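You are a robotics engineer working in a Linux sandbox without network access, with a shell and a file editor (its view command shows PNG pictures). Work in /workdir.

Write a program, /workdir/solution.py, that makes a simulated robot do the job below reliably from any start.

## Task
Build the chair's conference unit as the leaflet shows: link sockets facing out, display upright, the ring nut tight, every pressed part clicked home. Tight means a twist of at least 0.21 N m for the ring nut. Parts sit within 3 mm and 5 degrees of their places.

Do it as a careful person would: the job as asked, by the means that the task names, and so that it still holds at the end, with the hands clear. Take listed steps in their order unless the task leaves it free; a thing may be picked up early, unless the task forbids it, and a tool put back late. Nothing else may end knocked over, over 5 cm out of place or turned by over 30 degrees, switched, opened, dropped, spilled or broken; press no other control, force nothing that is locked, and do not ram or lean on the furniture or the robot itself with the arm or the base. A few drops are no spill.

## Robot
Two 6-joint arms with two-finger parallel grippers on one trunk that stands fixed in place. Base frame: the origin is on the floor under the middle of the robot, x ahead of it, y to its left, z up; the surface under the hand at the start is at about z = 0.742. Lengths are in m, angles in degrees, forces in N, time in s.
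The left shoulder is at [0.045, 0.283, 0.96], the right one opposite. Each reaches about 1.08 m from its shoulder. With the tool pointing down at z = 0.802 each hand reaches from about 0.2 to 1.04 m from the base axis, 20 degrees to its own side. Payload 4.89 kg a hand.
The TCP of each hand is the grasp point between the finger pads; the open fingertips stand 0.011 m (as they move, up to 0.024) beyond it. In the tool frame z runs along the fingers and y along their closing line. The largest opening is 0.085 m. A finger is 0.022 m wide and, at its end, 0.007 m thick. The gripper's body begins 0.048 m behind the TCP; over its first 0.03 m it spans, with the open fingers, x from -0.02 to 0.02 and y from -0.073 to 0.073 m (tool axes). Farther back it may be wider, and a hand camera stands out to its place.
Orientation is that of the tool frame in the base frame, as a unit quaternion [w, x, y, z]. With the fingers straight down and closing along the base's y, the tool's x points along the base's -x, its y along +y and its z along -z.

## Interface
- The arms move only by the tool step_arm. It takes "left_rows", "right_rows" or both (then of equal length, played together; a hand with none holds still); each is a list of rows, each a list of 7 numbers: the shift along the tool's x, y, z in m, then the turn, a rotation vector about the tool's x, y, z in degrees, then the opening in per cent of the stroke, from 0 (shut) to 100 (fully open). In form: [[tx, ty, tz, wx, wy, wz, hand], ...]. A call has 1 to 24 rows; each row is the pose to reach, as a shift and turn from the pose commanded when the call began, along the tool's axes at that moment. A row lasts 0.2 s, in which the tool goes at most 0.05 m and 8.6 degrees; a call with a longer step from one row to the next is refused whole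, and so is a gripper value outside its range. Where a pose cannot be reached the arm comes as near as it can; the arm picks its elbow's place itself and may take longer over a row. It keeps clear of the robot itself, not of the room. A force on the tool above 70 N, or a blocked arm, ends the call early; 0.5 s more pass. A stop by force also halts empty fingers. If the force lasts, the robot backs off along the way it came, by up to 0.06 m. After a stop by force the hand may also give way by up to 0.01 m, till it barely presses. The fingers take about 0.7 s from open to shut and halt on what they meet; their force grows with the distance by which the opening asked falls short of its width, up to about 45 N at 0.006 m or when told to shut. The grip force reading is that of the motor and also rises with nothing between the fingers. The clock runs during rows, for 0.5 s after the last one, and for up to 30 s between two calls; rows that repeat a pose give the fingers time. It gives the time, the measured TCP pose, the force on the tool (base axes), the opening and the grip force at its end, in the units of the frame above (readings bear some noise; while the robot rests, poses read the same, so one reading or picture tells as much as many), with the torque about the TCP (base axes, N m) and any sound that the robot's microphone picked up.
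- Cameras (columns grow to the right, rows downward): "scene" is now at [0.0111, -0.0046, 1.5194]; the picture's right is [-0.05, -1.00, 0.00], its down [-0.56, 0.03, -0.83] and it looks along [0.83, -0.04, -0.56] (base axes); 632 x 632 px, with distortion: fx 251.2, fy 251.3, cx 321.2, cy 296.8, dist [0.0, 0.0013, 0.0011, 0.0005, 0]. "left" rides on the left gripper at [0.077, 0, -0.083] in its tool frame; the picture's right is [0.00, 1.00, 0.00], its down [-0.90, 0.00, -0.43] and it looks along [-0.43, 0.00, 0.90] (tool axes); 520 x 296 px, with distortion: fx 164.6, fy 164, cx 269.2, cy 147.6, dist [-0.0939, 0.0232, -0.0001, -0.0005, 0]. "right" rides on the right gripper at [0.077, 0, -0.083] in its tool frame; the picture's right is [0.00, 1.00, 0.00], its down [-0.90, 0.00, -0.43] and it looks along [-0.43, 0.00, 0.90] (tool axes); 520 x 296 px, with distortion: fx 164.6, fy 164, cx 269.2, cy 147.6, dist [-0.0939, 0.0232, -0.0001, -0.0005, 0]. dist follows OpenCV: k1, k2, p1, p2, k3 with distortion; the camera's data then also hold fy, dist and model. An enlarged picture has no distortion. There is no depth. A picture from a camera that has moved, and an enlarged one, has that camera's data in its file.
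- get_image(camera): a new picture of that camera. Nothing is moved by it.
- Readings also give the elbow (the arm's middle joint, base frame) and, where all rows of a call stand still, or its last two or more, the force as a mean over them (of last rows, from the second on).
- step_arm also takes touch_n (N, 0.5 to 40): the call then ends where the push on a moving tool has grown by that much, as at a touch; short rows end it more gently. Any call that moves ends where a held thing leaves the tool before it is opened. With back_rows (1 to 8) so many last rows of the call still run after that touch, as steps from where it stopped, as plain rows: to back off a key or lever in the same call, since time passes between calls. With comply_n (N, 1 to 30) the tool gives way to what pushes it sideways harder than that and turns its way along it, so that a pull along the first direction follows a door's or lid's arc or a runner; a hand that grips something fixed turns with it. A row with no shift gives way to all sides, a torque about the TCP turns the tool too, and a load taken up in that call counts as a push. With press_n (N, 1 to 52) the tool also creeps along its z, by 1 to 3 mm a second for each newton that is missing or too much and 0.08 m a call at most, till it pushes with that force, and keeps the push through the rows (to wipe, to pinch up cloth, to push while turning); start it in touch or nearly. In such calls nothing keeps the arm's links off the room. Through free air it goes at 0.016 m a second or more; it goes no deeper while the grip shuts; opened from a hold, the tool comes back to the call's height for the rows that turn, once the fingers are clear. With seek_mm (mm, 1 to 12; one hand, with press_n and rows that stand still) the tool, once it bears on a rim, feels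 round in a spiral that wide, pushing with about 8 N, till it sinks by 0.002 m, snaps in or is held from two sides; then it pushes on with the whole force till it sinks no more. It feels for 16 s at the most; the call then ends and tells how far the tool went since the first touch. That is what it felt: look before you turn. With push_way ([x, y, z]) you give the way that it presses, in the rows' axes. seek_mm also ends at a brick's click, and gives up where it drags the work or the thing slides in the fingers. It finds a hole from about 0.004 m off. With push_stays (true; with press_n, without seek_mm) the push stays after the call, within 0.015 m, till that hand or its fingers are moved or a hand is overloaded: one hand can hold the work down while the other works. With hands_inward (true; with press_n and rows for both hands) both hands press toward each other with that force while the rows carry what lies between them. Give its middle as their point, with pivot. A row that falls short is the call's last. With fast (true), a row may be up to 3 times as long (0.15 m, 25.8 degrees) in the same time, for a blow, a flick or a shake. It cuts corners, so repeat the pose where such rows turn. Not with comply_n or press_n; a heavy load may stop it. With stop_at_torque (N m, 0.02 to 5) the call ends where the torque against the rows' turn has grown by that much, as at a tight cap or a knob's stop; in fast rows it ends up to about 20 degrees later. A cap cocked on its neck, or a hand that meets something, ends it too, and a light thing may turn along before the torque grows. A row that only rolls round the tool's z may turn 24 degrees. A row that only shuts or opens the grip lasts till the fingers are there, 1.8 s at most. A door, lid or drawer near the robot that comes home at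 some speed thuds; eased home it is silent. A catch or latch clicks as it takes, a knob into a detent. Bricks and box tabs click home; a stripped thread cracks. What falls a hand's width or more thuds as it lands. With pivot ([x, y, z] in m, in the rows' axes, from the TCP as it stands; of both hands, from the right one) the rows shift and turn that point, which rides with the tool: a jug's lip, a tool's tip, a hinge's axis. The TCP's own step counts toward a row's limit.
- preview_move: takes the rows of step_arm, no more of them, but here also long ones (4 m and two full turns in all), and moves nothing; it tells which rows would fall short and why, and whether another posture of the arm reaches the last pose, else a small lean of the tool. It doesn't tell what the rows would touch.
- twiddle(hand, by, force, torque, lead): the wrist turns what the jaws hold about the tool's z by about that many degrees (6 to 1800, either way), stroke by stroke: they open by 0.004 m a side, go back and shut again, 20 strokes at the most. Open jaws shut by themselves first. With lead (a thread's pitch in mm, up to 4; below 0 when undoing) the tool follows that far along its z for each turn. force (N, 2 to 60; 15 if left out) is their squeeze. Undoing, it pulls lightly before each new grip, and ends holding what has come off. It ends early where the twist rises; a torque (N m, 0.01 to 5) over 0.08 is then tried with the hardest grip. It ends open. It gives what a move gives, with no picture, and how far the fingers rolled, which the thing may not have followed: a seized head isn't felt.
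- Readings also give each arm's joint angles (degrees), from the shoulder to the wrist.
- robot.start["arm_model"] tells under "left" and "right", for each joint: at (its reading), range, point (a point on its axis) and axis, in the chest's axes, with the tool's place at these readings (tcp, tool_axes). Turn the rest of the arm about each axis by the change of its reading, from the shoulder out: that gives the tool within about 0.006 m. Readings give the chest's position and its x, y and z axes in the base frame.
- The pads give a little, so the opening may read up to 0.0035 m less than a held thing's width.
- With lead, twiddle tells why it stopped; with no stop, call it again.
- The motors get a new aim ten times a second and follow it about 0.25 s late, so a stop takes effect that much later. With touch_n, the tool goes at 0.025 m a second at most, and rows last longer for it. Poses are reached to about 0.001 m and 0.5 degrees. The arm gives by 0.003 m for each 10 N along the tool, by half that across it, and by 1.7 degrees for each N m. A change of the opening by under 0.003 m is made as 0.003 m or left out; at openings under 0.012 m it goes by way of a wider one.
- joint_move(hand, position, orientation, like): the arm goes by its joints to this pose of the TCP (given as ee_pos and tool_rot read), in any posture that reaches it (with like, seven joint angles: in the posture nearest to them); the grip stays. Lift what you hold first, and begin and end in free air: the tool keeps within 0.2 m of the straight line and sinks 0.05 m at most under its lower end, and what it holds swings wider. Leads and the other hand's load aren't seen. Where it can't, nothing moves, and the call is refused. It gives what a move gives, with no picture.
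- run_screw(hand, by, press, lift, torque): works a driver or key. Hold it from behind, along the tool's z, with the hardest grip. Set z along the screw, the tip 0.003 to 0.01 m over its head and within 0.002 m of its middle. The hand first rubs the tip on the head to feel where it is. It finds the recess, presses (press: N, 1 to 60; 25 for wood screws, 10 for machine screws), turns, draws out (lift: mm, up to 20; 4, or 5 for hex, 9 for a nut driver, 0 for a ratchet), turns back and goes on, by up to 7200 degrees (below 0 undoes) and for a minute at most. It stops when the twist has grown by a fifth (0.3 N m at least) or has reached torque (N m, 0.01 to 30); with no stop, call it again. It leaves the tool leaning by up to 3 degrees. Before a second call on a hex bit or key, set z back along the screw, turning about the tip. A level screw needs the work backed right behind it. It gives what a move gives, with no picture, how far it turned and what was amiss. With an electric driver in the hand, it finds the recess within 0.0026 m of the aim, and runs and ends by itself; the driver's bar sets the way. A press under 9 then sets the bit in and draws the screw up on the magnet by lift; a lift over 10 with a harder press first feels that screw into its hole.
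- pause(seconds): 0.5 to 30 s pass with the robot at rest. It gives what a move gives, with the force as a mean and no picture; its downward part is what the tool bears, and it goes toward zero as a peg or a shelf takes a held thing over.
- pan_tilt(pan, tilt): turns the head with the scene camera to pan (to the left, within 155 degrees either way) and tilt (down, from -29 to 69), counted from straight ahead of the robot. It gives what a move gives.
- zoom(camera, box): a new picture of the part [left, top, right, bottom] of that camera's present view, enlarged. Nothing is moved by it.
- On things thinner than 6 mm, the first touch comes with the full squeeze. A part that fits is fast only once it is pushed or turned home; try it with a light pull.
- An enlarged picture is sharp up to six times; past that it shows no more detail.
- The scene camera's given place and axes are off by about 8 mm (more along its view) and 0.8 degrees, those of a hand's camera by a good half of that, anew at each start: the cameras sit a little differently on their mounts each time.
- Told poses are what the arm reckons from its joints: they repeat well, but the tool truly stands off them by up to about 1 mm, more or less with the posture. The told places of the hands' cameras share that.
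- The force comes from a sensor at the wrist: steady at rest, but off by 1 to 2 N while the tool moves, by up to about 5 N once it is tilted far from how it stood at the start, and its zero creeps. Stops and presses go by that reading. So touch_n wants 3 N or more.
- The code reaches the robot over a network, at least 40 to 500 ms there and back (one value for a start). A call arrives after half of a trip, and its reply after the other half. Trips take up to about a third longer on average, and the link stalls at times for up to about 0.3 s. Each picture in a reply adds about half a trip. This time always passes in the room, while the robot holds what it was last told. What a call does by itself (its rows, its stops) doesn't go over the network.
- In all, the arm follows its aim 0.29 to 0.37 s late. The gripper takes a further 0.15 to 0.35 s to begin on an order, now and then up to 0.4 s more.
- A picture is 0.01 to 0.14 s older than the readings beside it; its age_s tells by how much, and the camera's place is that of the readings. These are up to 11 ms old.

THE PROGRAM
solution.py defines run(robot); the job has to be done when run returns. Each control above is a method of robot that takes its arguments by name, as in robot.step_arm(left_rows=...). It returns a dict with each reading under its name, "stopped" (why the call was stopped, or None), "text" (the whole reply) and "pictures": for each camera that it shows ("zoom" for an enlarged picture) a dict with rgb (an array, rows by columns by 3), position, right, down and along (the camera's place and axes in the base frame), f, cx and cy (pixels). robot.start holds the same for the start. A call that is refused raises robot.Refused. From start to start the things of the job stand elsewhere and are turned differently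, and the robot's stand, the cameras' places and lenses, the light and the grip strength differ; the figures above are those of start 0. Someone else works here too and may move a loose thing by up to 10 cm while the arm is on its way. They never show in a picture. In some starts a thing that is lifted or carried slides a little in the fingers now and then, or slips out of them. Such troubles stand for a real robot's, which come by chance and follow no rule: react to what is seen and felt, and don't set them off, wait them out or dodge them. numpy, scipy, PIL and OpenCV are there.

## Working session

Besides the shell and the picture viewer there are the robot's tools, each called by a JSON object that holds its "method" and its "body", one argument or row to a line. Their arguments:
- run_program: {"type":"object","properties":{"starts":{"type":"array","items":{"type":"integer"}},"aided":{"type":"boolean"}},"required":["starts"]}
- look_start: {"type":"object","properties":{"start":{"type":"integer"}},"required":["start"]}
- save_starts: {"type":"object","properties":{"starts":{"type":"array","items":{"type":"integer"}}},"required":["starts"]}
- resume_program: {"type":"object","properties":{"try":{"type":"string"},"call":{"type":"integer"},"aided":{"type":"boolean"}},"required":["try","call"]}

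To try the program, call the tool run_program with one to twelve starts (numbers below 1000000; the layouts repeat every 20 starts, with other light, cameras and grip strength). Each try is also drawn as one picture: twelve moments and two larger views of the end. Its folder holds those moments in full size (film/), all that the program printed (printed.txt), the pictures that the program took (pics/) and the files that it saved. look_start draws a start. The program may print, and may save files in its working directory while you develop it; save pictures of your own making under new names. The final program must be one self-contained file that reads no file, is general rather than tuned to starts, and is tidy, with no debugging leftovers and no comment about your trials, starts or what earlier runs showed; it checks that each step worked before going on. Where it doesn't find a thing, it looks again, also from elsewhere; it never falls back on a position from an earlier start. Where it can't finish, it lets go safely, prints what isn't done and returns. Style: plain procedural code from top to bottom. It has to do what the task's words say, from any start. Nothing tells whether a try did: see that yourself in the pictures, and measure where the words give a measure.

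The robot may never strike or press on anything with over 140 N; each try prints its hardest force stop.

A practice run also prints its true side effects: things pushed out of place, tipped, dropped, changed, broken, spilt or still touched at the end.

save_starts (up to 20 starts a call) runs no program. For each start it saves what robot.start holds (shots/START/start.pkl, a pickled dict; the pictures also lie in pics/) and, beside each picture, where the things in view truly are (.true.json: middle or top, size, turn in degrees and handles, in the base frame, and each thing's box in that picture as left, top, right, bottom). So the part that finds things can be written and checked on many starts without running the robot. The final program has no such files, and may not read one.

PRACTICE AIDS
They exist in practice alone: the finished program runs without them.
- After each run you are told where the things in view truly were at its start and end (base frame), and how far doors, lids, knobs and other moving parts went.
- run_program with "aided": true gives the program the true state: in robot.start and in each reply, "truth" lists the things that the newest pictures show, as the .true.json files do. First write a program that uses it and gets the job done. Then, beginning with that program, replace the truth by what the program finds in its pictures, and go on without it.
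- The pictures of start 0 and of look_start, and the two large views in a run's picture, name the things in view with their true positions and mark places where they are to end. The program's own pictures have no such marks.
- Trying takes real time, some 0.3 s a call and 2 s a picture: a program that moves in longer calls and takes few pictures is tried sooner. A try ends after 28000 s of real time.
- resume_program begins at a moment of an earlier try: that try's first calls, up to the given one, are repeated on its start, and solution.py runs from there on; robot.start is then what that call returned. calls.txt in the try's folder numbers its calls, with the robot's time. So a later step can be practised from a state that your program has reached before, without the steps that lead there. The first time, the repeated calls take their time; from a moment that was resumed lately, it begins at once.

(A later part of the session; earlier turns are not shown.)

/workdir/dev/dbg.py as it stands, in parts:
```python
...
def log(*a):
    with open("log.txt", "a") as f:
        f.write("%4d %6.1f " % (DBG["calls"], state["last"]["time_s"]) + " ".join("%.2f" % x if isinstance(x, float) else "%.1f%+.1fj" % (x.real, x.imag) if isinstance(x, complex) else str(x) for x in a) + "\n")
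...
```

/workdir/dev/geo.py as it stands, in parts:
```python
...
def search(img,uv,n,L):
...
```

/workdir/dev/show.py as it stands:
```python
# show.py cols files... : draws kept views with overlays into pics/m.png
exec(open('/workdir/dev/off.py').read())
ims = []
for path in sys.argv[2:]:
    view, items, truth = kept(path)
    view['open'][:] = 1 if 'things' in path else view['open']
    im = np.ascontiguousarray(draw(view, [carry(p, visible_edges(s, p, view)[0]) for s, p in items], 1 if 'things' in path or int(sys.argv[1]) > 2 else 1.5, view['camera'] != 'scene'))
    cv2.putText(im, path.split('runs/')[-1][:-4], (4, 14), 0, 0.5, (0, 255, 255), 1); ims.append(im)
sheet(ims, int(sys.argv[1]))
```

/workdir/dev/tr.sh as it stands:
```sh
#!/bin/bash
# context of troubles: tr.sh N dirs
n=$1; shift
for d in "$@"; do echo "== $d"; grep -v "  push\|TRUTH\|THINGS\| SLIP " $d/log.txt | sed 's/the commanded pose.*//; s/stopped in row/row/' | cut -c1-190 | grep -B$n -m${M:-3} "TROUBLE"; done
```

{"method": "run_program", "body": {
  "starts": [61,62,64,65,66,68,69,71,72,75,76,78],
  "aided": true
}}

```text
start 61: the program ran to its end; ended at 903 s after 495 calls; force stops 0; side effects: none; picture: runs/017_start61/film.png
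truly, at the start (base frame, m): unit shell middle [0.866, 0.076, 0.768], turned -102.0 degrees; steel ballast middle [0.983, -0.109, 0.753], turned -74.0 degrees; main board middle [0.819, 0.266, 0.751], turned -105.0 degrees; link socket block middle [0.983, -0.183, 0.752], turned -119.0 degrees; link socket block middle [0.935, -0.251, 0.752], turned -97.0 degrees; loudspeaker driver middle [0.91, -0.354, 0.757], turned -125.0 degrees; top cover middle [1.037, 0.32, 0.753], turned -95.0 degrees; display module middle [0.793, 0.395, 0.749], turned -100.0 degrees; ring nut middle [0.891, -0.082, 0.747], turned -65.0 degrees; speaker grille middle [0.86, -0.153, 0.749], turned -87.0 degrees; green vote key middle [0.793, -0.064, 0.748], turned -114.0 degrees; yellow vote key middle [0.875, -0.225, 0.748], turned -100.0 degrees; orange vote key middle [0.804, -0.141, 0.748], turned -72.0 degrees; blue priority key middle [0.736, -0.202, 0.748], turned -65.0 degrees; red talk key middle [0.651, -0.217, 0.748], turned -99.0 degrees; volume knob middle [0.881, -0.28, 0.75], turned -61.0 degrees
truly, at the end (base frame, m): unit shell middle [0.866, 0.076, 0.768], turned -102.0 degrees; main board middle [0.857, 0.036, 0.764], turned -102.0 degrees; link socket block middle [0.926, 0.03, 0.758], turned -102.0 degrees; link socket block middle [0.935, 0.068, 0.758], turned -102.0 degrees; loudspeaker driver middle [0.91, 0.125, 0.763], turned -91.0 degrees; top cover middle [0.883, 0.073, 0.782], turned -103.0 degrees; display module middle [0.878, 0.032, 0.774], turned -102.0 degrees; ring nut middle [0.909, -0.009, 0.789], turned -68.0 degrees; speaker grille middle [0.911, 0.126, 0.787], turned -71.0 degrees; green vote key middle [0.86, 0.16, 0.79], turned -67.0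 degrees; yellow vote key middle [0.854, 0.132, 0.791], turned -52.0 degrees; orange vote key middle [0.848, 0.105, 0.791], turned -54.0 degrees; blue priority key middle [0.84, 0.068, 0.79], turned -103.0 degrees; red talk key middle [0.829, 0.019, 0.79], turned -103.0 degrees; volume knob middle [0.929, 0.071, 0.792], turned -28.0 degrees; short gooseneck middle [0.909, -0.009, 0.914], turned -162.0 degrees
The conference unit is built.
t=902 calls=495 cpu=35

start 62: the program ran to its end; ended at 895 s after 480 calls; force stops 0; side effects: none; picture: runs/017_start62/film.png
truly, at the start (base frame, m): unit shell middle [0.833, 0.138, 0.768], turned -101.0 degrees; steel ballast middle [0.925, -0.029, 0.753], turned -57.0 degrees; main board middle [0.698, 0.334, 0.751], turned -91.0 degrees; link socket block middle [0.828, -0.107, 0.752], turned -109.0 degrees; link socket block middle [0.9, -0.2, 0.752], turned -98.0 degrees; loudspeaker driver middle [1.01, -0.265, 0.757], turned -128.0 degrees; top cover middle [0.883, 0.419, 0.753], turned -85.0 degrees; display module middle [0.693, 0.472, 0.749], turned -115.0 degrees; ring nut middle [0.831, -0.01, 0.747], turned -86.0 degrees; speaker grille middle [0.714, -0.104, 0.749], turned -108.0 degrees; green vote key middle [0.724, -0.019, 0.748], turned -125.0 degrees; yellow vote key middle [0.648, -0.125, 0.748], turned -93.0 degrees; orange vote key middle [0.789, -0.039, 0.748], turned -111.0 degrees; blue priority key middle [0.798, -0.223, 0.748], turned -99.0 degrees; red talk key middle [0.696, -0.178, 0.748], turned -78.0 degrees; volume knob middle [0.887, -0.095, 0.75], turned -86.0 degrees
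truly, at the end (base frame, m): unit shell middle [0.833, 0.138, 0.768], turned -101.0 degrees; steel ballast middle [0.821, 0.192, 0.759], turned -101.0 degrees; main board middle [0.826, 0.099, 0.764], turned -101.0 degrees; link socket block middle [0.894, 0.094, 0.758], turned -100.0 degrees; link socket block middle [0.901, 0.131, 0.758], turned -101.0 degrees; loudspeaker driver middle [0.875, 0.189, 0.763], turned -93.0 degrees; top cover middle [0.85, 0.135, 0.782], turned -101.0 degrees; display module middle [0.846, 0.095, 0.774], turned -100.0 degrees; ring nut middle [0.879, 0.054, 0.789], turned -27.0 degrees; speaker grille middle [0.876, 0.189, 0.787], turned -88.0 degrees; green vote key middle [0.825, 0.221, 0.791], turned -45.0 degrees; yellow vote key middle [0.819, 0.194, 0.79], turned -14.0 degrees; orange vote key middle [0.814, 0.166, 0.791], turned -92.0 degrees; blue priority key middle [0.807, 0.129, 0.79], turned -101.0 degrees; red talk key middle [0.798, 0.08, 0.79], turned -101.0 degrees; volume knob middle [0.897, 0.134, 0.792], turned -67.0 degrees
SLIP nut [831.   -9.9 845.7]
Trouble: the left arm was stopped: stopped in row 5 (left hand): the held thing left the tool; the commanded 
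SLIP None [ 744.2 -247.9  780.4]
The conference unit is built.
t=895 calls=480 cpu=41

start 64: the program ran to its end; ended at 959 s after 483 calls; force stops 0; side effects: none; picture: runs/017_start64/film.png
truly, at the start (base frame, m): unit shell middle [0.856, 0.142, 0.768], turned -83.0 degrees; steel ballast middle [0.907, -0.055, 0.753], turned -91.0 degrees; main board middle [0.751, 0.338, 0.751], turned -109.0 degrees; link socket block middle [0.922, -0.113, 0.752], turned -82.0 degrees; link socket block middle [0.928, -0.171, 0.752], turned -116.0 degrees; loudspeaker driver middle [0.959, -0.25, 0.757], turned -106.0 degrees; top cover middle [0.964, 0.407, 0.753], turned -90.0 degrees; display module middle [0.842, 0.501, 0.749], turned -113.0 degrees; ring nut middle [0.816, -0.023, 0.747], turned -83.0 degrees; speaker grille middle [0.84, -0.111, 0.749], turned -93.0 degrees; green vote key middle [0.701, -0.093, 0.748], turned -115.0 degrees; yellow vote key middle [0.771, -0.138, 0.748], turned -115.0 degrees; orange vote key middle [0.753, 0.006, 0.748], turned -99.0 degrees; blue priority key middle [0.819, -0.171, 0.748], turned -66.0 degrees; red talk key middle [0.702, -0.147, 0.748], turned -74.0 degrees; volume knob middle [0.903, -0.246, 0.75], turned -69.0 degrees
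truly, at the end (base frame, m): unit shell middle [0.855, 0.142, 0.768], turned -83.0 degrees; steel ballast middle [0.827, 0.19, 0.759], turned -83.0 degrees; main board middle [0.859, 0.102, 0.764], turned -83.0 degrees; link socket block middle [0.922, 0.156, 0.758], turned -85.0 degrees; link socket block middle [0.927, 0.119, 0.758], turned -83.0 degrees; loudspeaker driver middle [0.88, 0.204, 0.763], turned -68.0 degrees; top cover middle [0.871, 0.144, 0.782], turned -83.0 degrees; display module middle [0.88, 0.104, 0.774], turned -83.0 degrees; ring nut middle [0.924, 0.076, 0.789], turned -97.0 degrees; speaker grille middle [0.88, 0.204, 0.787], turned -71.0 degrees; green vote key middle [0.82, 0.218, 0.79], turned -138.0 degrees; yellow vote key middle [0.824, 0.191, 0.791], turned -139.0 degrees; orange vote key middle [0.828, 0.163, 0.791], turned -92.0 degrees; blue priority key middle [0.832, 0.125, 0.791], turned -82.0 degrees; red talk key middle [0.839, 0.076, 0.791], turned -83.0 degrees; volume knob middle [0.916, 0.158, 0.792], turned -31.0 degrees
The conference unit is built.
t=959 calls=483 cpu=37

start 65: the program ran to its end; ended at 880 s after 473 calls; force stops 0; side effects: none; picture: runs/017_start65/film.png
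truly, at the start (base frame, m): unit shell middle [0.806, 0.095, 0.768], turned -92.0 degrees; steel ballast middle [0.922, -0.006, 0.753], turned -77.0 degrees; main board middle [0.736, 0.32, 0.751], turned -89.0 degrees; link socket block middle [0.992, -0.024, 0.752], turned -41.0 degrees; link socket block middle [0.899, -0.075, 0.752], turned -124.0 degrees; loudspeaker driver middle [0.923, -0.272, 0.757], turned -93.0 degrees; top cover middle [0.905, 0.348, 0.753], turned -99.0 degrees; display module middle [0.669, 0.468, 0.749], turned -115.0 degrees; ring nut middle [0.814, -0.057, 0.747], turned -79.0 degrees; speaker grille middle [0.844, -0.152, 0.749], turned -94.0 degrees; green vote key middle [0.688, -0.055, 0.748], turned -72.0 degrees; yellow vote key middle [0.695, -0.1, 0.748], turned -82.0 degrees; orange vote key middle [0.767, -0.066, 0.748], turned -71.0 degrees; blue priority key middle [0.713, -0.194, 0.748], turned -121.0 degrees; red talk key middle [0.702, -0.25, 0.748], turned -101.0 degrees; volume knob middle [0.911, -0.147, 0.75], turned -81.0 degrees
truly, at the end (base frame, m): unit shell middle [0.806, 0.095, 0.768], turned -92.0 degrees; steel ballast middle [0.785, 0.146, 0.759], turned -92.0 degrees; main board middle [0.804, 0.055, 0.764], turned -92.0 degrees; link socket block middle [0.872, 0.06, 0.758], turned -92.0 degrees; loudspeaker driver middle [0.84, 0.151, 0.763], turned -64.0 degrees; top cover middle [0.822, 0.095, 0.782], turned -92.0 degrees; display module middle [0.825, 0.054, 0.774], turned -92.0 degrees; ring nut middle [0.863, 0.019, 0.789], turned -43.0 degrees; speaker grille middle [0.84, 0.152, 0.787], turned -65.0 degrees; green vote key middle [0.784, 0.176, 0.791], turned -29.0 degrees; yellow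 vote key middle [0.783, 0.148, 0.791], turned -37.0 degrees; orange vote key middle [0.782, 0.12, 0.791], turned -72.0 degrees; blue priority key middle [0.78, 0.082, 0.791], turned -92.0 degrees; red talk key middle [0.778, 0.032, 0.791], turned -92.0 degrees; volume knob middle [0.868, 0.101, 0.792], turned -67.0 degrees; short gooseneck middle [0.863, 0.019, 0.914], turned -167.0 degrees
The conference unit is built.
t=880 calls=473 cpu=38

start 66: the program ran to its end; ended at 764 s after 474 calls; force stops 0; side effects: none; picture: runs/017_start66/film.png
truly, at the start (base frame, m): unit shell middle [0.846, 0.057, 0.768], turned -111.0 degrees; steel ballast middle [0.953, -0.137, 0.753], turned -118.0 degrees; main board middle [0.77, 0.275, 0.751], turned -88.0 degrees; link socket block middle [1.0, -0.227, 0.752], turned -93.0 degrees; link socket block middle [0.934, -0.204, 0.752], turned -95.0 degrees; loudspeaker driver middle [0.967, -0.331, 0.757], turned -75.0 degrees; top cover middle [0.942, 0.317, 0.753], turned -91.0 degrees; display module middle [0.734, 0.403, 0.749], turned -72.0 degrees; ring nut middle [0.866, -0.128, 0.747], turned -75.0 degrees; speaker grille middle [0.843, -0.19, 0.749], turned -93.0 degrees; green vote key middle [0.706, -0.154, 0.748], turned -68.0 degrees; yellow vote key middle [0.778, -0.252, 0.748], turned -92.0 degrees; orange vote key middle [0.798, -0.106, 0.748], turned -94.0 degrees; blue priority key middle [0.723, -0.207, 0.748], turned -59.0 degrees; red talk key middle [0.882, -0.265, 0.748], turned -80.0 degrees; volume knob middle [0.81, -0.292, 0.75], turned -90.0 degrees
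truly, at the end (base frame, m): unit shell middle [0.846, 0.057, 0.768], turned -111.0 degrees; steel ballast middle [0.843, 0.111, 0.759], turned -111.0 degrees; main board middle [0.832, 0.019, 0.764], turned -111.0 degrees; link socket block middle [0.898, 0.003, 0.758], turned -111.0 degrees; link socket block middle [0.911, 0.038, 0.758], turned -113.0 degrees; loudspeaker driver middle [0.896, 0.099, 0.763], turned -51.0 degrees; top cover middle [0.861, 0.051, 0.782], turned -111.0 degrees; display module middle [0.851, 0.012, 0.774], turned -111.0 degrees; ring nut middle [0.876, -0.034, 0.789], turned -86.0 degrees; speaker grille middle [0.897, 0.099, 0.787], turned -68.0 degrees; green vote key middle [0.851, 0.14, 0.79], turned 1.0 degrees; yellow vote key middle [0.841, 0.114, 0.791], turned -52.0 degrees; orange vote key middle [0.831, 0.088, 0.791], turned -85.0 degrees; blue priority key middle [0.818, 0.052, 0.79], turned -112.0 degrees; red talk key middle [0.8, 0.006, 0.791], turned -111.0 degrees; volume knob middle [0.907, 0.042, 0.792], turned -21.0 degrees
The conference unit is built.
t=764 calls=474 cpu=34

start 68: the program ran to its end; ended at 233 s after 122 calls; force stops 0; side effects: none; picture: runs/017_start68/film.png
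truly, at the start (base frame, m): unit shell middle [0.873, 0.092, 0.768], turned -71.0 degrees; steel ballast middle [0.946, -0.082, 0.753], turned -78.0 degrees; main board middle [0.727, 0.31, 0.751], turned -117.0 degrees; link socket block middle [0.935, -0.159, 0.752], turned -65.0 degrees; link socket block middle [0.872, -0.247, 0.752], turned -107.0 degrees; loudspeaker driver middle [0.951, -0.313, 0.757], turned -98.0 degrees; top cover middle [0.925, 0.333, 0.753], turned -94.0 degrees; display module middle [0.818, 0.478, 0.749], turned -109.0 degrees; ring nut middle [0.856, -0.069, 0.747], turned -65.0 degrees; speaker grille middle [0.838, -0.14, 0.749], turned -103.0 degrees; green vote key middle [0.77, -0.116, 0.748], turned -100.0 degrees; yellow vote key middle [0.726, -0.071, 0.748], turned -79.0 degrees; orange vote key middle [0.78, -0.058, 0.748], turned -78.0 degrees; blue priority key middle [0.811, -0.231, 0.748], turned -47.0 degrees; red talk key middle [0.672, -0.276, 0.748], turned -92.0 degrees; volume knob middle [0.888, -0.204, 0.75], turned -94.0 degrees
truly, at the end (base frame, m): unit shell middle [0.873, 0.092, 0.768], turned -71.0 degrees; steel ballast middle [0.946, -0.082, 0.753], turned -78.0 degrees; main board middle [0.727, 0.31, 0.751], turned -117.0 degrees; link socket block middle [0.935, -0.159, 0.752], turned -65.0 degrees; link socket block middle [0.872, -0.247, 0.752], turned -107.0 degrees; loudspeaker driver middle [0.951, -0.313, 0.757], turned -98.0 degrees; top cover middle [0.925, 0.333, 0.753], turned -94.0 degrees; display module middle [0.818, 0.478, 0.749], turned -109.0 degrees; ring nut middle [0.856, -0.069, 0.747], turned -65.0 degrees; speaker grille middle [0.838, -0.14, 0.749], turned -103.0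 degrees; green vote key middle [0.77, -0.116, 0.748], turned -100.0 degrees; yellow vote key middle [0.726, -0.071, 0.748], turned -79.0 degrees; orange vote key middle [0.78, -0.058, 0.748], turned -78.0 degrees; blue priority key middle [0.811, -0.231, 0.748], turned -47.0 degrees; red talk key middle [0.672, -0.276, 0.748], turned -92.0 degrees; volume knob middle [0.888, -0.204, 0.75], turned -94.0 degrees
Trouble: the views of the shell do not agree
Trouble: the views of the shell do not agree
Trouble: the views of the shell do not agree
Trouble: the views of the shell do not agree
Stopped, because the views of the shell do not agree. Not done: driver, ballast, socket 1, socket 2, board, display, cover, grille, nut, knob, red key, blue key, orange key, yellow key, green key, gooseneck, foam.
t=233 calls=122 cpu=27

start 69: the program ran to its end; ended at 1083 s after 500 calls; force stops 0; side effects: none; picture: runs/017_start69/film.png
truly, at the start (base frame, m): unit shell middle [0.889, 0.032, 0.768], turned -112.0 degrees; steel ballast middle [0.954, -0.141, 0.753], turned -69.0 degrees; main board middle [0.804, 0.235, 0.751], turned -109.0 degrees; link socket block middle [0.938, -0.244, 0.752], turned -87.0 degrees; link socket block middle [0.947, -0.321, 0.752], turned -88.0 degrees; loudspeaker driver middle [1.005, -0.255, 0.757], turned -122.0 degrees; top cover middle [0.973, 0.325, 0.753], turned -106.0 degrees; display module middle [0.796, 0.391, 0.749], turned -118.0 degrees; ring nut middle [0.825, -0.13, 0.747], turned -76.0 degrees; speaker grille middle [0.822, -0.228, 0.749], turned -92.0 degrees; green vote key middle [0.89, -0.165, 0.748], turned -124.0 degrees; yellow vote key middle [0.658, -0.201, 0.748], turned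 -90.0 degrees; orange vote key middle [0.77, -0.123, 0.748], turned -127.0 degrees; blue priority key middle [0.627, -0.26, 0.748], turned -88.0 degrees; red talk key middle [0.722, -0.36, 0.748], turned -121.0 degrees; volume knob middle [0.702, -0.219, 0.75], turned -128.0 degrees
truly, at the end (base frame, m): unit shell middle [0.888, 0.032, 0.768], turned -112.0 degrees; main board middle [0.873, -0.005, 0.764], turned -112.0 degrees; link socket block middle [0.938, -0.024, 0.758], turned -112.0 degrees; top cover middle [0.903, 0.026, 0.782], turned -112.0 degrees; display module middle [0.892, -0.013, 0.774], turned -112.0 degrees; speaker grille middle [0.94, 0.073, 0.787], turned -69.0 degrees; yellow vote key middle [0.884, 0.089, 0.79], turned -22.0 degrees; orange vote key middle [0.874, 0.063, 0.791], turned -120.0 degrees; blue priority key middle [0.86, 0.028, 0.79], turned -112.0 degrees; red talk key middle [0.841, -0.018, 0.791], turned -112.0 degrees; volume knob middle [0.948, 0.016, 0.792], turned -104.0 degrees; short gooseneck middle [0.916, -0.06, 0.914], turned -172.0 degrees; foam windshield middle [0.916, -0.06, 1.037], turned -48.0 degrees
Trouble: the driver is not rightly in the fingers
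The conference unit is built.
t=1083 calls=500 cpu=39

start 71: the program ran to its end; ended at 1062 s after 642 calls; force stops 0; side effects: none; picture: runs/017_start71/film.png
truly, at the start (base frame, m): unit shell middle [0.857, 0.104, 0.768], turned -87.0 degrees; steel ballast middle [0.972, -0.098, 0.753], turned -65.0 degrees; main board middle [0.739, 0.313, 0.751], turned -97.0 degrees; link socket block middle [1.008, -0.2, 0.752], turned -47.0 degrees; link socket block middle [0.9, -0.28, 0.752], turned -103.0 degrees; loudspeaker driver middle [0.999, -0.317, 0.757], turned -71.0 degrees; top cover middle [0.972, 0.336, 0.753], turned -92.0 degrees; display module middle [0.852, 0.381, 0.749], turned -113.0 degrees; ring nut middle [0.842, -0.052, 0.747], turned -99.0 degrees; speaker grille middle [0.869, -0.127, 0.749], turned -105.0 degrees; green vote key middle [0.759, -0.128, 0.748], turned -98.0 degrees; yellow vote key middle [0.773, -0.227, 0.748], turned -96.0 degrees; orange vote key middle [0.77, -0.032, 0.748], turned -74.0 degrees; blue priority key middle [0.691, -0.165, 0.748], turned -110.0 degrees; red talk key middle [0.688, -0.316, 0.748], turned -95.0 degrees; volume knob middle [0.723, -0.224, 0.75], turned -82.0 degrees
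truly, at the end (base frame, m): unit shell middle [0.858, 0.104, 0.768], turned -87.0 degrees; main board middle [0.859, 0.064, 0.764], turned -87.0 degrees; link socket block middle [0.925, 0.114, 0.758], turned -89.0 degrees; link socket block middle [0.927, 0.076, 0.758], turned -87.0 degrees; loudspeaker driver middle [0.887, 0.164, 0.763], turned -37.0 degrees; top cover middle [0.874, 0.105, 0.782], turned -87.0 degrees; display module middle [0.88, 0.065, 0.774], turned -87.0 degrees; ring nut middle [0.922, 0.034, 0.789], turned -72.0 degrees; speaker grille middle [0.887, 0.164, 0.787], turned -72.0 degrees; green vote key middle [0.756, -0.129, 0.748], turned -101.0 degrees; yellow vote key middle [0.773, -0.227, 0.748], turned -96.0 degrees; orange vote key middle [0.77, -0.032, 0.748], turned -74.0 degrees; blue priority key middle [0.691, -0.165, 0.748], turned -110.0 degrees; red talk key middle [0.688, -0.316, 0.748], turned -95.0 degrees; volume knob middle [0.696, -0.237, 0.752], turned -120.0 degrees; short gooseneck middle [0.685, 0.097, 0.751], turned 98.0 degrees
SLIP knob [876.2  66.9 848.3]
Trouble: the left arm was stopped: stopped in row 9 (left hand): the held thing left the tool; the commanded 
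Trouble: the knob does not go into its seat
Trouble: the knob does not go into its seat
Trouble: the knob does not go into its seat
Stopped, because the knob does not go into its seat. Not done: knob, red key, blue key, orange key, yellow key, green key, gooseneck, foam.
t=1062 calls=642 cpu=37

start 72: the program ran to its end; ended at 1411 s after 669 calls; force stops 0; side effects: none; picture: runs/017_start72/film.png
truly, at the start (base frame, m): unit shell middle [0.905, 0.116, 0.768], turned -107.0 degrees; steel ballast middle [0.982, -0.088, 0.753], turned -126.0 degrees; main board middle [0.742, 0.257, 0.751], turned -88.0 degrees; link socket block middle [1.003, -0.158, 0.752], turned -94.0 degrees; link socket block middle [0.94, -0.229, 0.752], turned -116.0 degrees; loudspeaker driver middle [0.927, -0.288, 0.757], turned -113.0 degrees; top cover middle [0.961, 0.393, 0.753], turned -84.0 degrees; display module middle [0.758, 0.452, 0.749], turned -73.0 degrees; ring nut middle [0.917, -0.055, 0.747], turned -102.0 degrees; speaker grille middle [0.875, -0.157, 0.749], turned -89.0 degrees; green vote key middle [0.857, -0.091, 0.748], turned -106.0 degrees; yellow vote key middle [0.768, -0.098, 0.748], turned -105.0 degrees; orange vote key middle [0.842, -0.056, 0.748], turned -97.0 degrees; blue priority key middle [0.798, -0.273, 0.748], turned -83.0 degrees; red talk key middle [0.751, -0.285, 0.748], turned -84.0 degrees; volume knob middle [0.823, -0.229, 0.75], turned -78.0 degrees
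truly, at the end (base frame, m): unit shell middle [0.904, 0.116, 0.768], turned -107.0 degrees; steel ballast middle [0.897, 0.172, 0.761], turned -107.0 degrees; main board middle [0.891, 0.078, 0.764], turned -107.0 degrees; link socket block middle [0.959, 0.065, 0.758], turned -107.0 degrees; link socket block middle [0.971, 0.102, 0.758], turned -109.0 degrees; loudspeaker driver middle [0.952, 0.162, 0.763], turned -70.0 degrees; top cover middle [0.919, 0.112, 0.782], turned -107.0 degrees; display module middle [0.911, 0.072, 0.774], turned -107.0 degrees; ring nut middle [0.94, 0.028, 0.789], turned -111.0 degrees; speaker grille middle [0.952, 0.162, 0.787], turned -76.0 degrees; green vote key middle [0.904, 0.2, 0.79], turned -33.0 degrees; yellow vote key middle [0.895, 0.173, 0.791], turned -33.0 degrees; orange vote key middle [0.887, 0.147, 0.79], turned -69.0 degrees; blue priority key middle [0.876, 0.11, 0.791], turned -107.0 degrees; red talk key middle [0.861, 0.063, 0.79], turned -107.0 degrees; volume knob middle [0.966, 0.106, 0.792], turned -50.0 degrees
SLIP ballast [977.1 -83.4 849.8]
Trouble: the left arm was stopped: stopped in row 4 (left hand): the held thing left the tool; the commanded 
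SLIP None [ 856.5 -341.7  779.9]
SLIP foam [ 856.5 -341.6  817.5]
Trouble: the right arm was stopped: stopped in row 2 (right hand): the held thing left the tool; the commande
The conference unit is built.
t=1410 calls=669 cpu=44

start 75: the program ran to its end; ended at 881 s after 476 calls; force stops 0; side effects: none; picture: runs/017_start75/film.png
truly, at the start (base frame, m): unit shell middle [0.865, 0.156, 0.768], turned -91.0 degrees; steel ballast middle [0.939, -0.022, 0.753], turned -48.0 degrees; main board middle [0.662, 0.309, 0.751], turned -82.0 degrees; link socket block middle [0.88, -0.023, 0.752], turned -57.0 degrees; link socket block middle [0.964, -0.08, 0.752], turned -113.0 degrees; loudspeaker driver middle [1.015, -0.187, 0.757], turned -113.0 degrees; top cover middle [0.911, 0.457, 0.753], turned -63.0 degrees; display module middle [0.685, 0.472, 0.749], turned -54.0 degrees; ring nut middle [0.823, -0.001, 0.747], turned -95.0 degrees; speaker grille middle [0.875, -0.093, 0.749], turned -90.0 degrees; green vote key middle [0.817, -0.075, 0.748], turned -66.0 degrees; yellow vote key middle [0.806, -0.141, 0.748], turned -69.0 degrees; orange vote key middle [0.779, 0.014, 0.748], turned -77.0 degrees; blue priority key middle [0.73, -0.156, 0.748], turned -110.0 degrees; red talk key middle [0.67, -0.154, 0.748], turned -96.0 degrees; volume knob middle [0.732, -0.106, 0.75], turned -76.0 degrees
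truly, at the end (base frame, m): unit shell middle [0.865, 0.157, 0.768], turned -91.0 degrees; steel ballast middle [0.844, 0.208, 0.759], turned -91.0 degrees; main board middle [0.864, 0.117, 0.764], turned -91.0 degrees; link socket block middle [0.932, 0.123, 0.758], turned -91.0 degrees; link socket block middle [0.933, 0.161, 0.758], turned -93.0 degrees; loudspeaker driver middle [0.898, 0.214, 0.763], turned -114.0 degrees; top cover middle [0.881, 0.157, 0.782], turned -91.0 degrees; display module middle [0.885, 0.116, 0.774], turned -91.0 degrees; ring nut middle [0.924, 0.082, 0.789], turned -117.0 degrees; speaker grille middle [0.899, 0.215, 0.787], turned -61.0 degrees; green vote key middle [0.842, 0.238, 0.79], turned -97.0 degrees; yellow vote key middle [0.841, 0.21, 0.791], turned -100.0 degrees; orange vote key middle [0.841, 0.182, 0.79], turned -63.0 degrees; blue priority key middle [0.84, 0.144, 0.79], turned -91.0 degrees; red talk key middle [0.839, 0.094, 0.79], turned -91.0 degrees; volume knob middle [0.928, 0.164, 0.792], turned -46.0 degrees
The conference unit is built.
t=881 calls=476 cpu=34

start 76: the program ran to its end; ended at 20 s after 23 calls; force stops 0; side effects: none; picture: runs/017_start76/film.png
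truly, at the start (base frame, m): unit shell middle [0.877, -0.016, 0.768], turned -134.0 degrees; steel ballast middle [0.938, -0.233, 0.753], turned -97.0 degrees; main board middle [0.81, 0.207, 0.751], turned -104.0 degrees; link socket block middle [1.015, -0.256, 0.752], turned -110.0 degrees; link socket block middle [0.881, -0.284, 0.752], turned -116.0 degrees; loudspeaker driver middle [0.958, -0.4, 0.757], turned -119.0 degrees; top cover middle [0.988, 0.236, 0.753], turned -96.0 degrees; display module middle [0.804, 0.339, 0.749], turned -88.0 degrees; ring nut middle [0.839, -0.201, 0.747], turned -106.0 degrees; speaker grille middle [0.813, -0.276, 0.749], turned -126.0 degrees; green vote key middle [0.757, -0.228, 0.748], turned -128.0 degrees; yellow vote key middle [0.799, -0.333, 0.748], turned -100.0 degrees; orange vote key middle [0.759, -0.163, 0.748], turned -111.0 degrees; blue priority key middle [0.699, -0.248, 0.748], turned -126.0 degrees; red talk key middle [0.744, -0.426, 0.748], turned -112.0 degrees; volume knob middle [0.763, -0.369, 0.75], turned -106.0 degrees
truly, at the end (base frame, m): unit shell middle [0.877, -0.016, 0.768], turned -134.0 degrees; steel ballast middle [0.938, -0.233, 0.753], turned -97.0 degrees; main board middle [0.81, 0.207, 0.751], turned -104.0 degrees; link socket block middle [1.015, -0.256, 0.752], turned -110.0 degrees; link socket block middle [0.881, -0.284, 0.752], turned -116.0 degrees; loudspeaker driver middle [0.958, -0.4, 0.757], turned -119.0 degrees; top cover middle [0.988, 0.236, 0.753], turned -96.0 degrees; display module middle [0.804, 0.339, 0.749], turned -88.0 degrees; ring nut middle [0.839, -0.201, 0.747], turned -106.0 degrees; speaker grille middle [0.813, -0.276, 0.749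], turned -126.0 degrees; green vote key middle [0.757, -0.228, 0.748], turned -128.0 degrees; yellow vote key middle [0.799, -0.333, 0.748], turned -100.0 degrees; orange vote key middle [0.759, -0.163, 0.748], turned -111.0 degrees; blue priority key middle [0.699, -0.248, 0.748], turned -126.0 degrees; red talk key middle [0.744, -0.426, 0.748], turned -112.0 degrees; volume knob middle [0.763, -0.369, 0.75], turned -106.0 degrees
Trouble: 638.426 is not a number from 0 to 632
Trouble: 638.426 is not a number from 0 to 632
Trouble: 638.426 is not a number from 0 to 632
Trouble: 638.426 is not a number from 0 to 632
Stopped, because 638.426 is not a number from 0 to 632. Not done: driver, ballast, socket 1, socket 2, board, display, cover, grille, nut, knob, red key, blue key, orange key, yellow key, green key, gooseneck, foam.
t=10 calls=23 cpu=1

start 78: the program did not end by itself; ended at 17 s after 13 calls; force stops 0; side effects: none; picture: runs/017_start78/film.png
truly, at the start (base frame, m): unit shell middle [0.855, 0.229, 0.768], turned -80.0 degrees; steel ballast middle [0.931, 0.064, 0.753], turned -68.0 degrees; main board middle [0.647, 0.422, 0.751], turned -78.0 degrees; link socket block middle [0.975, 0.0, 0.752], turned -31.0 degrees; link socket block middle [0.918, -0.031, 0.752], turned -81.0 degrees; loudspeaker driver middle [0.936, -0.12, 0.757], turned -76.0 degrees; top cover middle [0.834, 0.484, 0.753], turned -93.0 degrees; display module middle [0.667, 0.558, 0.749], turned -91.0 degrees; ring nut middle [0.836, 0.083, 0.747], turned -87.0 degrees; speaker grille middle [0.849, -0.005, 0.749], turned -103.0 degrees; green vote key middle [0.672, 0.077, 0.748], turned -51.0 degrees; yellow vote key middle [0.677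, -0.022, 0.748], turned -100.0 degrees; orange vote key middle [0.711, 0.084, 0.748], turned -58.0 degrees; blue priority key middle [0.667, -0.064, 0.748], turned -53.0 degrees; red talk key middle [0.736, -0.196, 0.748], turned -56.0 degrees; volume knob middle [0.835, -0.105, 0.75], turned -61.0 degrees
truly, at the end (base frame, m): unit shell middle [0.855, 0.229, 0.768], turned -80.0 degrees; steel ballast middle [0.931, 0.064, 0.753], turned -68.0 degrees; main board middle [0.647, 0.422, 0.751], turned -78.0 degrees; link socket block middle [0.975, 0.0, 0.752], turned -31.0 degrees; link socket block middle [0.918, -0.031, 0.752], turned -81.0 degrees; loudspeaker driver middle [0.936, -0.12, 0.757], turned -76.0 degrees; top cover middle [0.834, 0.484, 0.753], turned -93.0 degrees; display module middle [0.667, 0.558, 0.749], turned -91.0 degrees; ring nut middle [0.836, 0.083, 0.747], turned -87.0 degrees; speaker grille middle [0.849, -0.005, 0.749], turned -103.0 degrees; green vote key middle [0.672, 0.077, 0.748], turned -51.0 degrees; yellow vote key middle [0.677, -0.022, 0.748], turned -100.0 degrees; orange vote key middle [0.711, 0.084, 0.748], turned -58.0 degrees; blue priority key middle [0.667, -0.064, 0.748], turned -53.0 degrees; red talk key middle [0.736, -0.196, 0.748], turned -56.0 degrees; volume knob middle [0.835, -0.105, 0.75], turned -61.0 degrees
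```

```bash
cd /workdir && tail -12 runs/017_start78/printed.txt; cut -c1-150 runs/017_start78/log.txt | tail -3; grep -v TRUTH runs/017_start68/log.txt | cut -c1-150 | head -22; grep -h CAL runs/017*/log.txt | cut -c12-130 | sed 's/  */ /g'; dev/tr.sh 4 runs/017_start69
```

```text
  13   18.3 cal [  1.94 -21.46   4.39  -0.2   -0.42   0.39] 0.83
  15   23.2 cal [ 2.36  2.08  1.16 -0.25  0.27  0.04] 0.81
  18   29.0 cal [ 0.6   0.68  0.83 -0.35  0.14 -0.13] 0.84
  21   34.8 cal [-1.58  1.93  1.29 -0.38  0.01 -0.02] 0.88
  24   40.5 cal [ 0.2   0.21  0.99  0.35 -0.93 -0.26] 0.82
  24   40.5 CAL left [ 1.07  1.15 -0.56 -0.26  0.05 -0.  ] 0.34 [888.7   97.64 743.29] -71.09
  29   54.6 cal [-0.05 -0.99 -2.23 -0.44  0.37 -0.42] 0.83
  31   62.8 cal [ 2.01  1.36 -0.59 -0.06 -0.04  0.05] 0.85
  34   69.3 cal [-0.34  1.11 -0.21 -0.51  0.58  0.25] 0.84
  37   75.8 cal [ 0.69  3.26 -2.63  0.66 -0.95 -0.2 ] 0.75
  40   82.3 cal [-0.85 -8.71 12.14 -0.89 -0.04 -0.18] 0.78
  40   82.3 CAL right [-0.76  4.48 -3.35  0.43 -0.17  0.45] 3.55 [888.51  95.84 747.06] -72.07
  40   82.3 TROUBLE the views of the shell do not agree
  55  105.3 cal [  2.2  -20.12   4.89  -0.47   0.41  -0.03] 0.84
  57  112.2 cal [ 1.87  1.3  -0.69 -0.07 -0.03  0.04] 0.84
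  60  118.8 cal [-0.45  1.01 -0.31 -0.48  0.63  0.22] 0.87
  63  125.3 cal [ 0.59  3.24 -3.06  0.68 -1.   -0.21] 0.76
  66  132.0 cal [-0.9  -8.9  11.72 -0.91 -0.07 -0.18] 0.83
  66  132.0 CAL right [-0.8   4.87 -3.62  0.49 -0.14  0.42] 3.53 [888.4   95.9  747.44] -72.05
  66  132.0 TROUBLE the views of the shell do not agree
  81  153.8 cal [  2.18 -20.13   4.9   -0.45   0.39  -0.05] 0.84
  83  158.9 cal [ 2.    0.99 -0.79 -0.17 -0.01  0.05] 0.84
 CAL left [ 1.93 -3.28 0.46 -0.09 0.36 0.05] 0.26 [882.7 72.27 741.91] -102.32
 CAL right [ 2.2 -0.49 -5.67 -0.86 -0.04 0.16] 0.29 [882.11 72.59 741.74] -102.28
 CAL left [-2.03 0.85 11.73 -0.32 0.41 0.16] 0.22 [849.61 134.26 742.08] -100.57
 CAL right [-3.59 0.56 1.27 -0.11 0.12 -0.23] 0.28 [849.13 135.01 741.71] -100.67
 CAL left [-2.43 -0.31 -8.36 -0.48 0.36 -0.22] 0.27 [871.46 144.03 741.46] -82.68
 CAL right [ 3.22 0.32 10.23 -0.29 -0.52 0.04] 0.36 [872.34 144.85 741.68] -82.47
 CAL left [ 2.42 -0.25 0.96 -0.44 -0.01 0.03] 0.29 [822.52 94.34 741.96] -92.03
 CAL right [ 0.74 -1.69 3.66 -0.23 0.09 0.01] 0.50 [822.26 94.19 742.23] -91.77
 CAL left [ 0.81 2.58 -2.18 -0.12 0.12 0.27] 0.25 [862.41 51.8 741.54] -110.60
 CAL right [ -2.29 -1.64 -15.79 -0.15 0.22 -0.31] 0.28 [861.64 51.11 741.36] -110.60
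 CAL left [ 1.07 1.15 -0.56 -0.26 0.05 -0. ] 0.34 [888.7 97.64 743.29] -71.09
 CAL right [-0.76 4.48 -3.35 0.43 -0.17 0.45] 3.55 [888.51 95.84 747.06] -72.07
 CAL right [-0.8 4.87 -3.62 0.49 -0.14 0.42] 3.53 [888.4 95.9 747.44] -72.05
 CAL right [-1.43 3.96 -3.73 0.27 0.1 0.05] 2.62 [888.58 96.3 746.41] -71.65
 CAL right [-0.62 4.86 -3.75 0.5 -0.18 0.51] 3.54 [888.47 95.85 747.57] -72.16
 CAL left [ 1.06 2.71 -4.59 0.21 0.02 -0.06] 0.32 [903.95 25.57 741.73] -112.02
 CAL right [ 4.97 0.4 -6.48 0.23 0.49 0.07] 0.46 [904.02 25.44 742.19] -112.00
 CAL left [-2.65 0.87 -9.04 -0.42 -0.12 0.17] 0.75 [871.94 105.17 740.52] -86.61
 CAL right [-0.24 1.8 -3.55 0.16 0.05 0.12] 0.23 [873.17 105.37 741.7 ] -86.37
 CAL left [ 1.78 -1.78 0.09 -0.05 0.46 0.08] 0.26 [921.52 111.89 741.71] -106.64
 CAL right [-1.88 -6.72 -2.5 0.19 -0.44 0.33] 0.48 [921.32 111.96 741.3 ] -106.98
 CAL left [ 2.03 0.36 2.64 -0.45 0.33 0.04] 0.21 [881.31 156.13 742.03] -91.37
 CAL right [ 2.21 -0.79 4.43 -0.33 0.14 0.54] 0.71 [880.42 156.57 741.39] -91.68
== runs/017_start69
  39   96.8 CAL right [ 4.97  0.4  -6.48  0.23  0.49  0.07] 0.46 [904.02  25.44 742.19] -112.00
  39   96.8 TAKE driver right 0 25
  42  106.9 seen [-0.86 -1.48  0.    0.   -0.   -0.  ] 0.48 T[ 0.4 -0.9 -0.2] top -0.4 yaw 0
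  45  115.5 shut 0.00 28.70 [-0.03  0.25 -0.15 -0.   -0.07  0.  ]
  45  115.5 TROUBLE the driver is not rightly in the fingerscut: runs/017_start78/log.txt: No such file or directory
```

```bash
cd /workdir && for d in runs/017_start{62,71,72}; do echo "=== $d"; grep -v "  push\|THINGS\|TRUTH\|TROUBLE\| ! " $d/log.txt | grep -B2 -A8 " SLIP" | sed 's/the commanded pose.*//; s/  */ /g' | cut -c1-150; done
```

```text
=== runs/017_start62
 215 386.7 seen [ 2.34 -0.53 -0. -0. 0. 0. ] 0.85 T[ 0.4 -1.5 -0.1] top -0.1 yaw 0
 218 393.8 shut 30.00 46.40 [ 0.15 0.21 -0.6 -0.23 -0.02 0.13]
 219 395.5 SLIP [831. -9.9 845.7] stopped in row 5 (left hand): the held thing left the tool; 
 233 408.0 again: unit [-1.51 -0.01 0. 0. -0. 0.64] 0.85
 233 408.0 TAKE nut left 0 10
 235 419.4 seen [ 2.23 -0.84 -0. 0. 0. 0. ] 0.84 T[ 0.1 -1.4 -0.1] top -0.1 yaw 0
 238 426.2 shut 29.70 46.60 [-0.2 0.5 -0.27 0.05 0.27 -0.09]
 241 431.9 in hand [-0.5 -0.47 0.68 -0.21 0.08 0. ] 0.63 T[-1.3 -0.4 -0.1] top 0.9 yaw 0
 241 431.9 other 0 [-0.52 -0.12 0.31 0.65 -0.11 -0. ] 0.56
 241 431.9 other -8 [-0.61 2.77 -2.2 4.93 -0.04 0.01] 0.65
 241 431.9 other 8 [-0.76 3.52 -6.6 -8.25 0.23 -0.03] 0.44
--
 453 843.5 TAKE foam left 0 25
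 456 852.3 seen [-0.47 -7.97 -0. 0. -0. -0. ] 0.96 T-
 459 860.1 SLIP [ 744.2 -247.9 780.4] stopped in row 2 (left hand): the held thing left the tool; 
 459 860.1 shut 22.40 3.20 [ 0.24 0.17 -0.1 0.25 -0.17 0.24]
 462 867.7 in hand [ 0.2 1.63 -0.91 -0.09 -0.02 -0. ] 0.53 T-
 462 867.7 other 0 [-1.64 1.83 -1.03 -0.03 1.7 -0. ] 0.72
 462 867.7 other -8 [-1.32 2.07 0.36 7.69 1.01 0.09] 0.57
 462 867.7 other 8 [-1.88 0.36 -1.38 -7.6 2.08 -0.16] 0.61
 462 867.7 held [-1.57 -0.12 -0.18 -0.03 1.7 -0. ]
 463 867.7 unit [ 0.44 0.87 -0.34 0. -0. 0.15] 0.85
 464 867.7 head [-0.17 -0.61 0.02 -0. 0. -0. ] 0.64
=== runs/017_start71
 342 619.6 seen [ 0.26 -1.3 0. 0. 0. -0. ] 0.77 T[0.3 0.1 1.5] top 1.5 yaw 0
 345 626.0 shut 19.60 50.10 [-0.47 -0.33 0.09 0.33 -0.09 -0.23]
 347 630.4 SLIP [876.2 66.9 848.3] stopped in row 9 (left hand): the held thing left the tool; 
 360 641.3 again: unit [ 0.52 0.4 -0. 0. -0. 0.34] 0.86
 360 641.3 TAKE knob left 0 10
 363 653.0 seen [ 1.55 -2.49 0. -0. -0. -0. ] 0.52 T[ 1.1 -1.6 -2.5] top 10.5 yaw 0
 366 659.5 shut 19.60 50.50 [ 0.14 0.77 -0.13 -0.13 0.37 0.11]
 369 665.4 in hand [-0.57 0.26 0.78 0.03 0.3 -0. ] 0.35 T[-0.9 0.1 -1.9] top 10.0 yaw 0
 369 665.4 other 0 [-0.56 0.71 3.11 -0.52 0.76 -0. ] 0.71
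 369 665.4 other -8 [-0.47 1.92 2.8 7.34 0.06 -0.02] 0.63
 369 665.4 other 8 [-0.65 -1.43 4.34 -8.03 0.92 -0.04] 0.74
=== runs/017_start72
 85 197.6 seen [-0.95 0.54 -0. -0. -0. 0.96] 0.81 T[ 0.7 -0.3 0.3] top 0.3 yaw -1
 88 206.5 shut 48.00 43.90 [ 0.1 0.14 -0.01 -0.06 -0.25 -0.06]
 89 208.5 SLIP [977.1 -83.4 849.8] stopped in row 4 (left hand): the held thing left the tool; 
 109 235.3 again: unit [ 0.19 -0.25 0. 0. -0. -0.22] 0.87
 109 235.3 TAKE ballast right 90 25
 112 251.9 seen [-2.19 -0.81 0. -0. 0. -0.38] 0.55 T[ 5.2 -1. 0.7] top 4.7 yaw 0
 115 260.2 shut 22.00 44.70 [ 0.26 0.01 -0.09 0.13 0.11 0.1 ]
 128 285.5 TAKE ballast left 0 5
 133 300.2 seen [ 5.46 2.17 0. -0. 0. -0.18] 0.56 T[ 0.5 -2.2 0.3] top 4.3 yaw 0
 136 309.1 shut 48.00 43.80 [ 0.32 -0.14 -0.57 -0.23 0.07 0.06]
 139 315.0 in hand [-0.58 0.33 1.09 0.14 -0.05 -0. ] 0.59 T[ 0.3 -1.6 0.5] top 4.3 yaw -0
--
 574 1227.6 TAKE foam right 0 35
 577 1237.7 seen [-1.13 1.77 -0. 0. 0. -0. ] 0.97 T-
 580 1246.1 SLIP [ 856.5 -341.7 779.9] stopped in row 2 (right hand): the held thing left the tool; 
 580 1246.1 shut 23.20 4.80 [-0.68 -0.44 -0.38 0.18 -0.02 0.18]
 581 1247.5 SLIP [ 856.5 -341.6 817.5] stopped in row 2 (right hand): the held thing left the tool; 
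 598 1273.1 again: unit [ 0.2 -0.19 0. -0. 0. 0.12] 0.86
 598 1273.1 TAKE foam right 0 40
 601 1288.9 seen [-1.07 2.02 -0. 0. 0. -0. ] 0.96 T-
 604 1297.0 shut 22.70 2.80 [-0.35 -0.36 -0.5 0.08 0.12 0.22]
 607 1305.2 in hand [-1.06 0.02 -0.29 0.13 0.07 -0. ] 0.65 T-
 607 1305.2 other 0 [ 1.46 2.12 -0.87 0.86 -0.9 -0. ] 0.66
 607 1305.2 other -8 [ 1.06 4.81 -0.73 7.56 -0.7 -0.06] 0.77
 607 1305.2 other 8 [ 1.69 -2.49 -0.72 -7.21 -0.58 0.05] 0.60
```

```bash
cd /workdir; ls -la runs/017_start78 runs/017_start78/pics | head -20; cat runs/017_start78/calls.txt | tail -3; free -m; cat /sys/fs/cgroup/memory.max /sys/fs/cgroup/memory.events 2>/dev/null; ls -ld --time-style=full-iso runs/017_start*/calls.txt | cut -c30-
cat > dev/held.py <<'EOF'
import sys,re,numpy as np
for d in sys.argv[1:]:
    for l in open(d+'/log.txt'):
        if 'TAKE' in l: name=l[l.index('TAKE')+5:].strip()
        if ' in hand ' in l: ih=l
        if re.search(r'\d held \[',l):
            v=np.array(re.findall(r'\[([^\]]*)\]',l)[0].split(),float)
            if np.abs(v[1:3]).max()>1.3 or np.abs(v[3:]).max()>2.5: print(d[-7:],l[:4],name,v.round(1),re.sub(' +',' ',ih[ih.index(']')+1:].strip()))
EOF
python3 dev/held.py $(dirname runs/017*/log.txt)
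```

```text
runs/017_start78:
total 1008
drwxr-xr-x  4 agent agent   4096 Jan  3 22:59 .
drwxr-xr-x 57 agent agent   4096 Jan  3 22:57 ..
-rw-r--r--  1 agent agent    192 Jan  1  1970 calls.txt
drwxr-xr-x  2 agent agent   4096 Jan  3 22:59 film
-rw-r--r--  1 agent agent 938707 Jan  1  1970 film.png
drwxr-xr-x  2 agent agent   4096 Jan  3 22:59 pics
-rw-r--r--  1 agent agent      0 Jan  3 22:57 printed.txt
-rw-r--r--  1 agent agent  68835 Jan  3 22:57 solution.py

runs/017_start78/pics:
total 4544
drwxr-xr-x 2 agent agent   4096 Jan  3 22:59 .
drwxr-xr-x 4 agent agent   4096 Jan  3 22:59 ..
-rw-r--r-- 1 agent agent    272 Jan  1  1970 000_left.json
-rw-r--r-- 1 agent agent 201233 Jan  1  1970 000_left.png
-rw-r--r-- 1 agent agent    278 Jan  1  1970 000_right.json
-rw-r--r-- 1 agent agent 243642 Jan  1  1970 000_right.png
-rw-r--r-- 1 agent agent    268 Jan  1  1970 000_scene.json
11 10.1 s zoom
12 16.5 s step_arm
13 16.6 s zoom
               total        used        free      shared  buff/cache   available
Mem:            3984         362        3588          13         261        3621
Swap:              0           0           0
0 1970-01-01 00:00:00.000000000 +0000 runs/017_start61/calls.txt
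2 1970-01-01 00:00:00.000000000 +0000 runs/017_start62/calls.txt
1 1970-01-01 00:00:00.000000000 +0000 runs/017_start64/calls.txt
4 1970-01-01 00:00:00.000000000 +0000 runs/017_start65/calls.txt
5 1970-01-01 00:00:00.000000000 +0000 runs/017_start66/calls.txt
2 1970-01-01 00:00:00.000000000 +0000 runs/017_start68/calls.txt
4 1970-01-01 00:00:00.000000000 +0000 runs/017_start69/calls.txt
4 1970-01-01 00:00:00.000000000 +0000 runs/017_start71/calls.txt
9 1970-01-01 00:00:00.000000000 +0000 runs/017_start72/calls.txt
5 1970-01-01 00:00:00.000000000 +0000 runs/017_start75/calls.txt
6 1970-01-01 00:00:00.000000000 +0000 runs/017_start76/calls.txt
2 1970-01-01 00:00:00.000000000 +0000 runs/017_start78/calls.txt
start71   94 socket 1 right 0 30 [-0.2 -2.4 -1.6 -3.   0.2  0. ] 0.50 T[ 0.4 -0.9 -3. ] top -1.3 yaw -0
start71  369 knob left 0 10 [-0.6  0.7  3.1 -0.5  0.8 -0. ] 0.35 T[-0.9 0.1 -1.9] top 10.0 yaw 0
start71  465 knob left 0 20 [-1.1  1.3  1.8  0.4  1.  -0. ] 0.38 T[-0.3 -0.1 -1.9] top 9.1 yaw 0
start71  562 knob left 0 25 [-0.8  2.   1.   8.8  0.   0. ] 0.42 T[-0.4 -2.6 -1.4] top 9.5 yaw 0
start72  139 ballast left 0 5 [-0.7  0.3  0.7 -2.5  0.1  0.1] 0.59 T[ 0.3 -1.6 0.5] top 4.3 yaw -0
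start72  607 foam right 0 40 [ 1.1  3.9 -0.6  7.6 -0.7 -0.1] 0.65 T-
```

```bash
cd /workdir && python3 dev/show.py 3 runs/017_start68/v_00{34,37,40}_cal.pkl $(ls runs/017_start71/v_*_cal.pkl | sed -n '3,5p')
```

```text
(no output)
```

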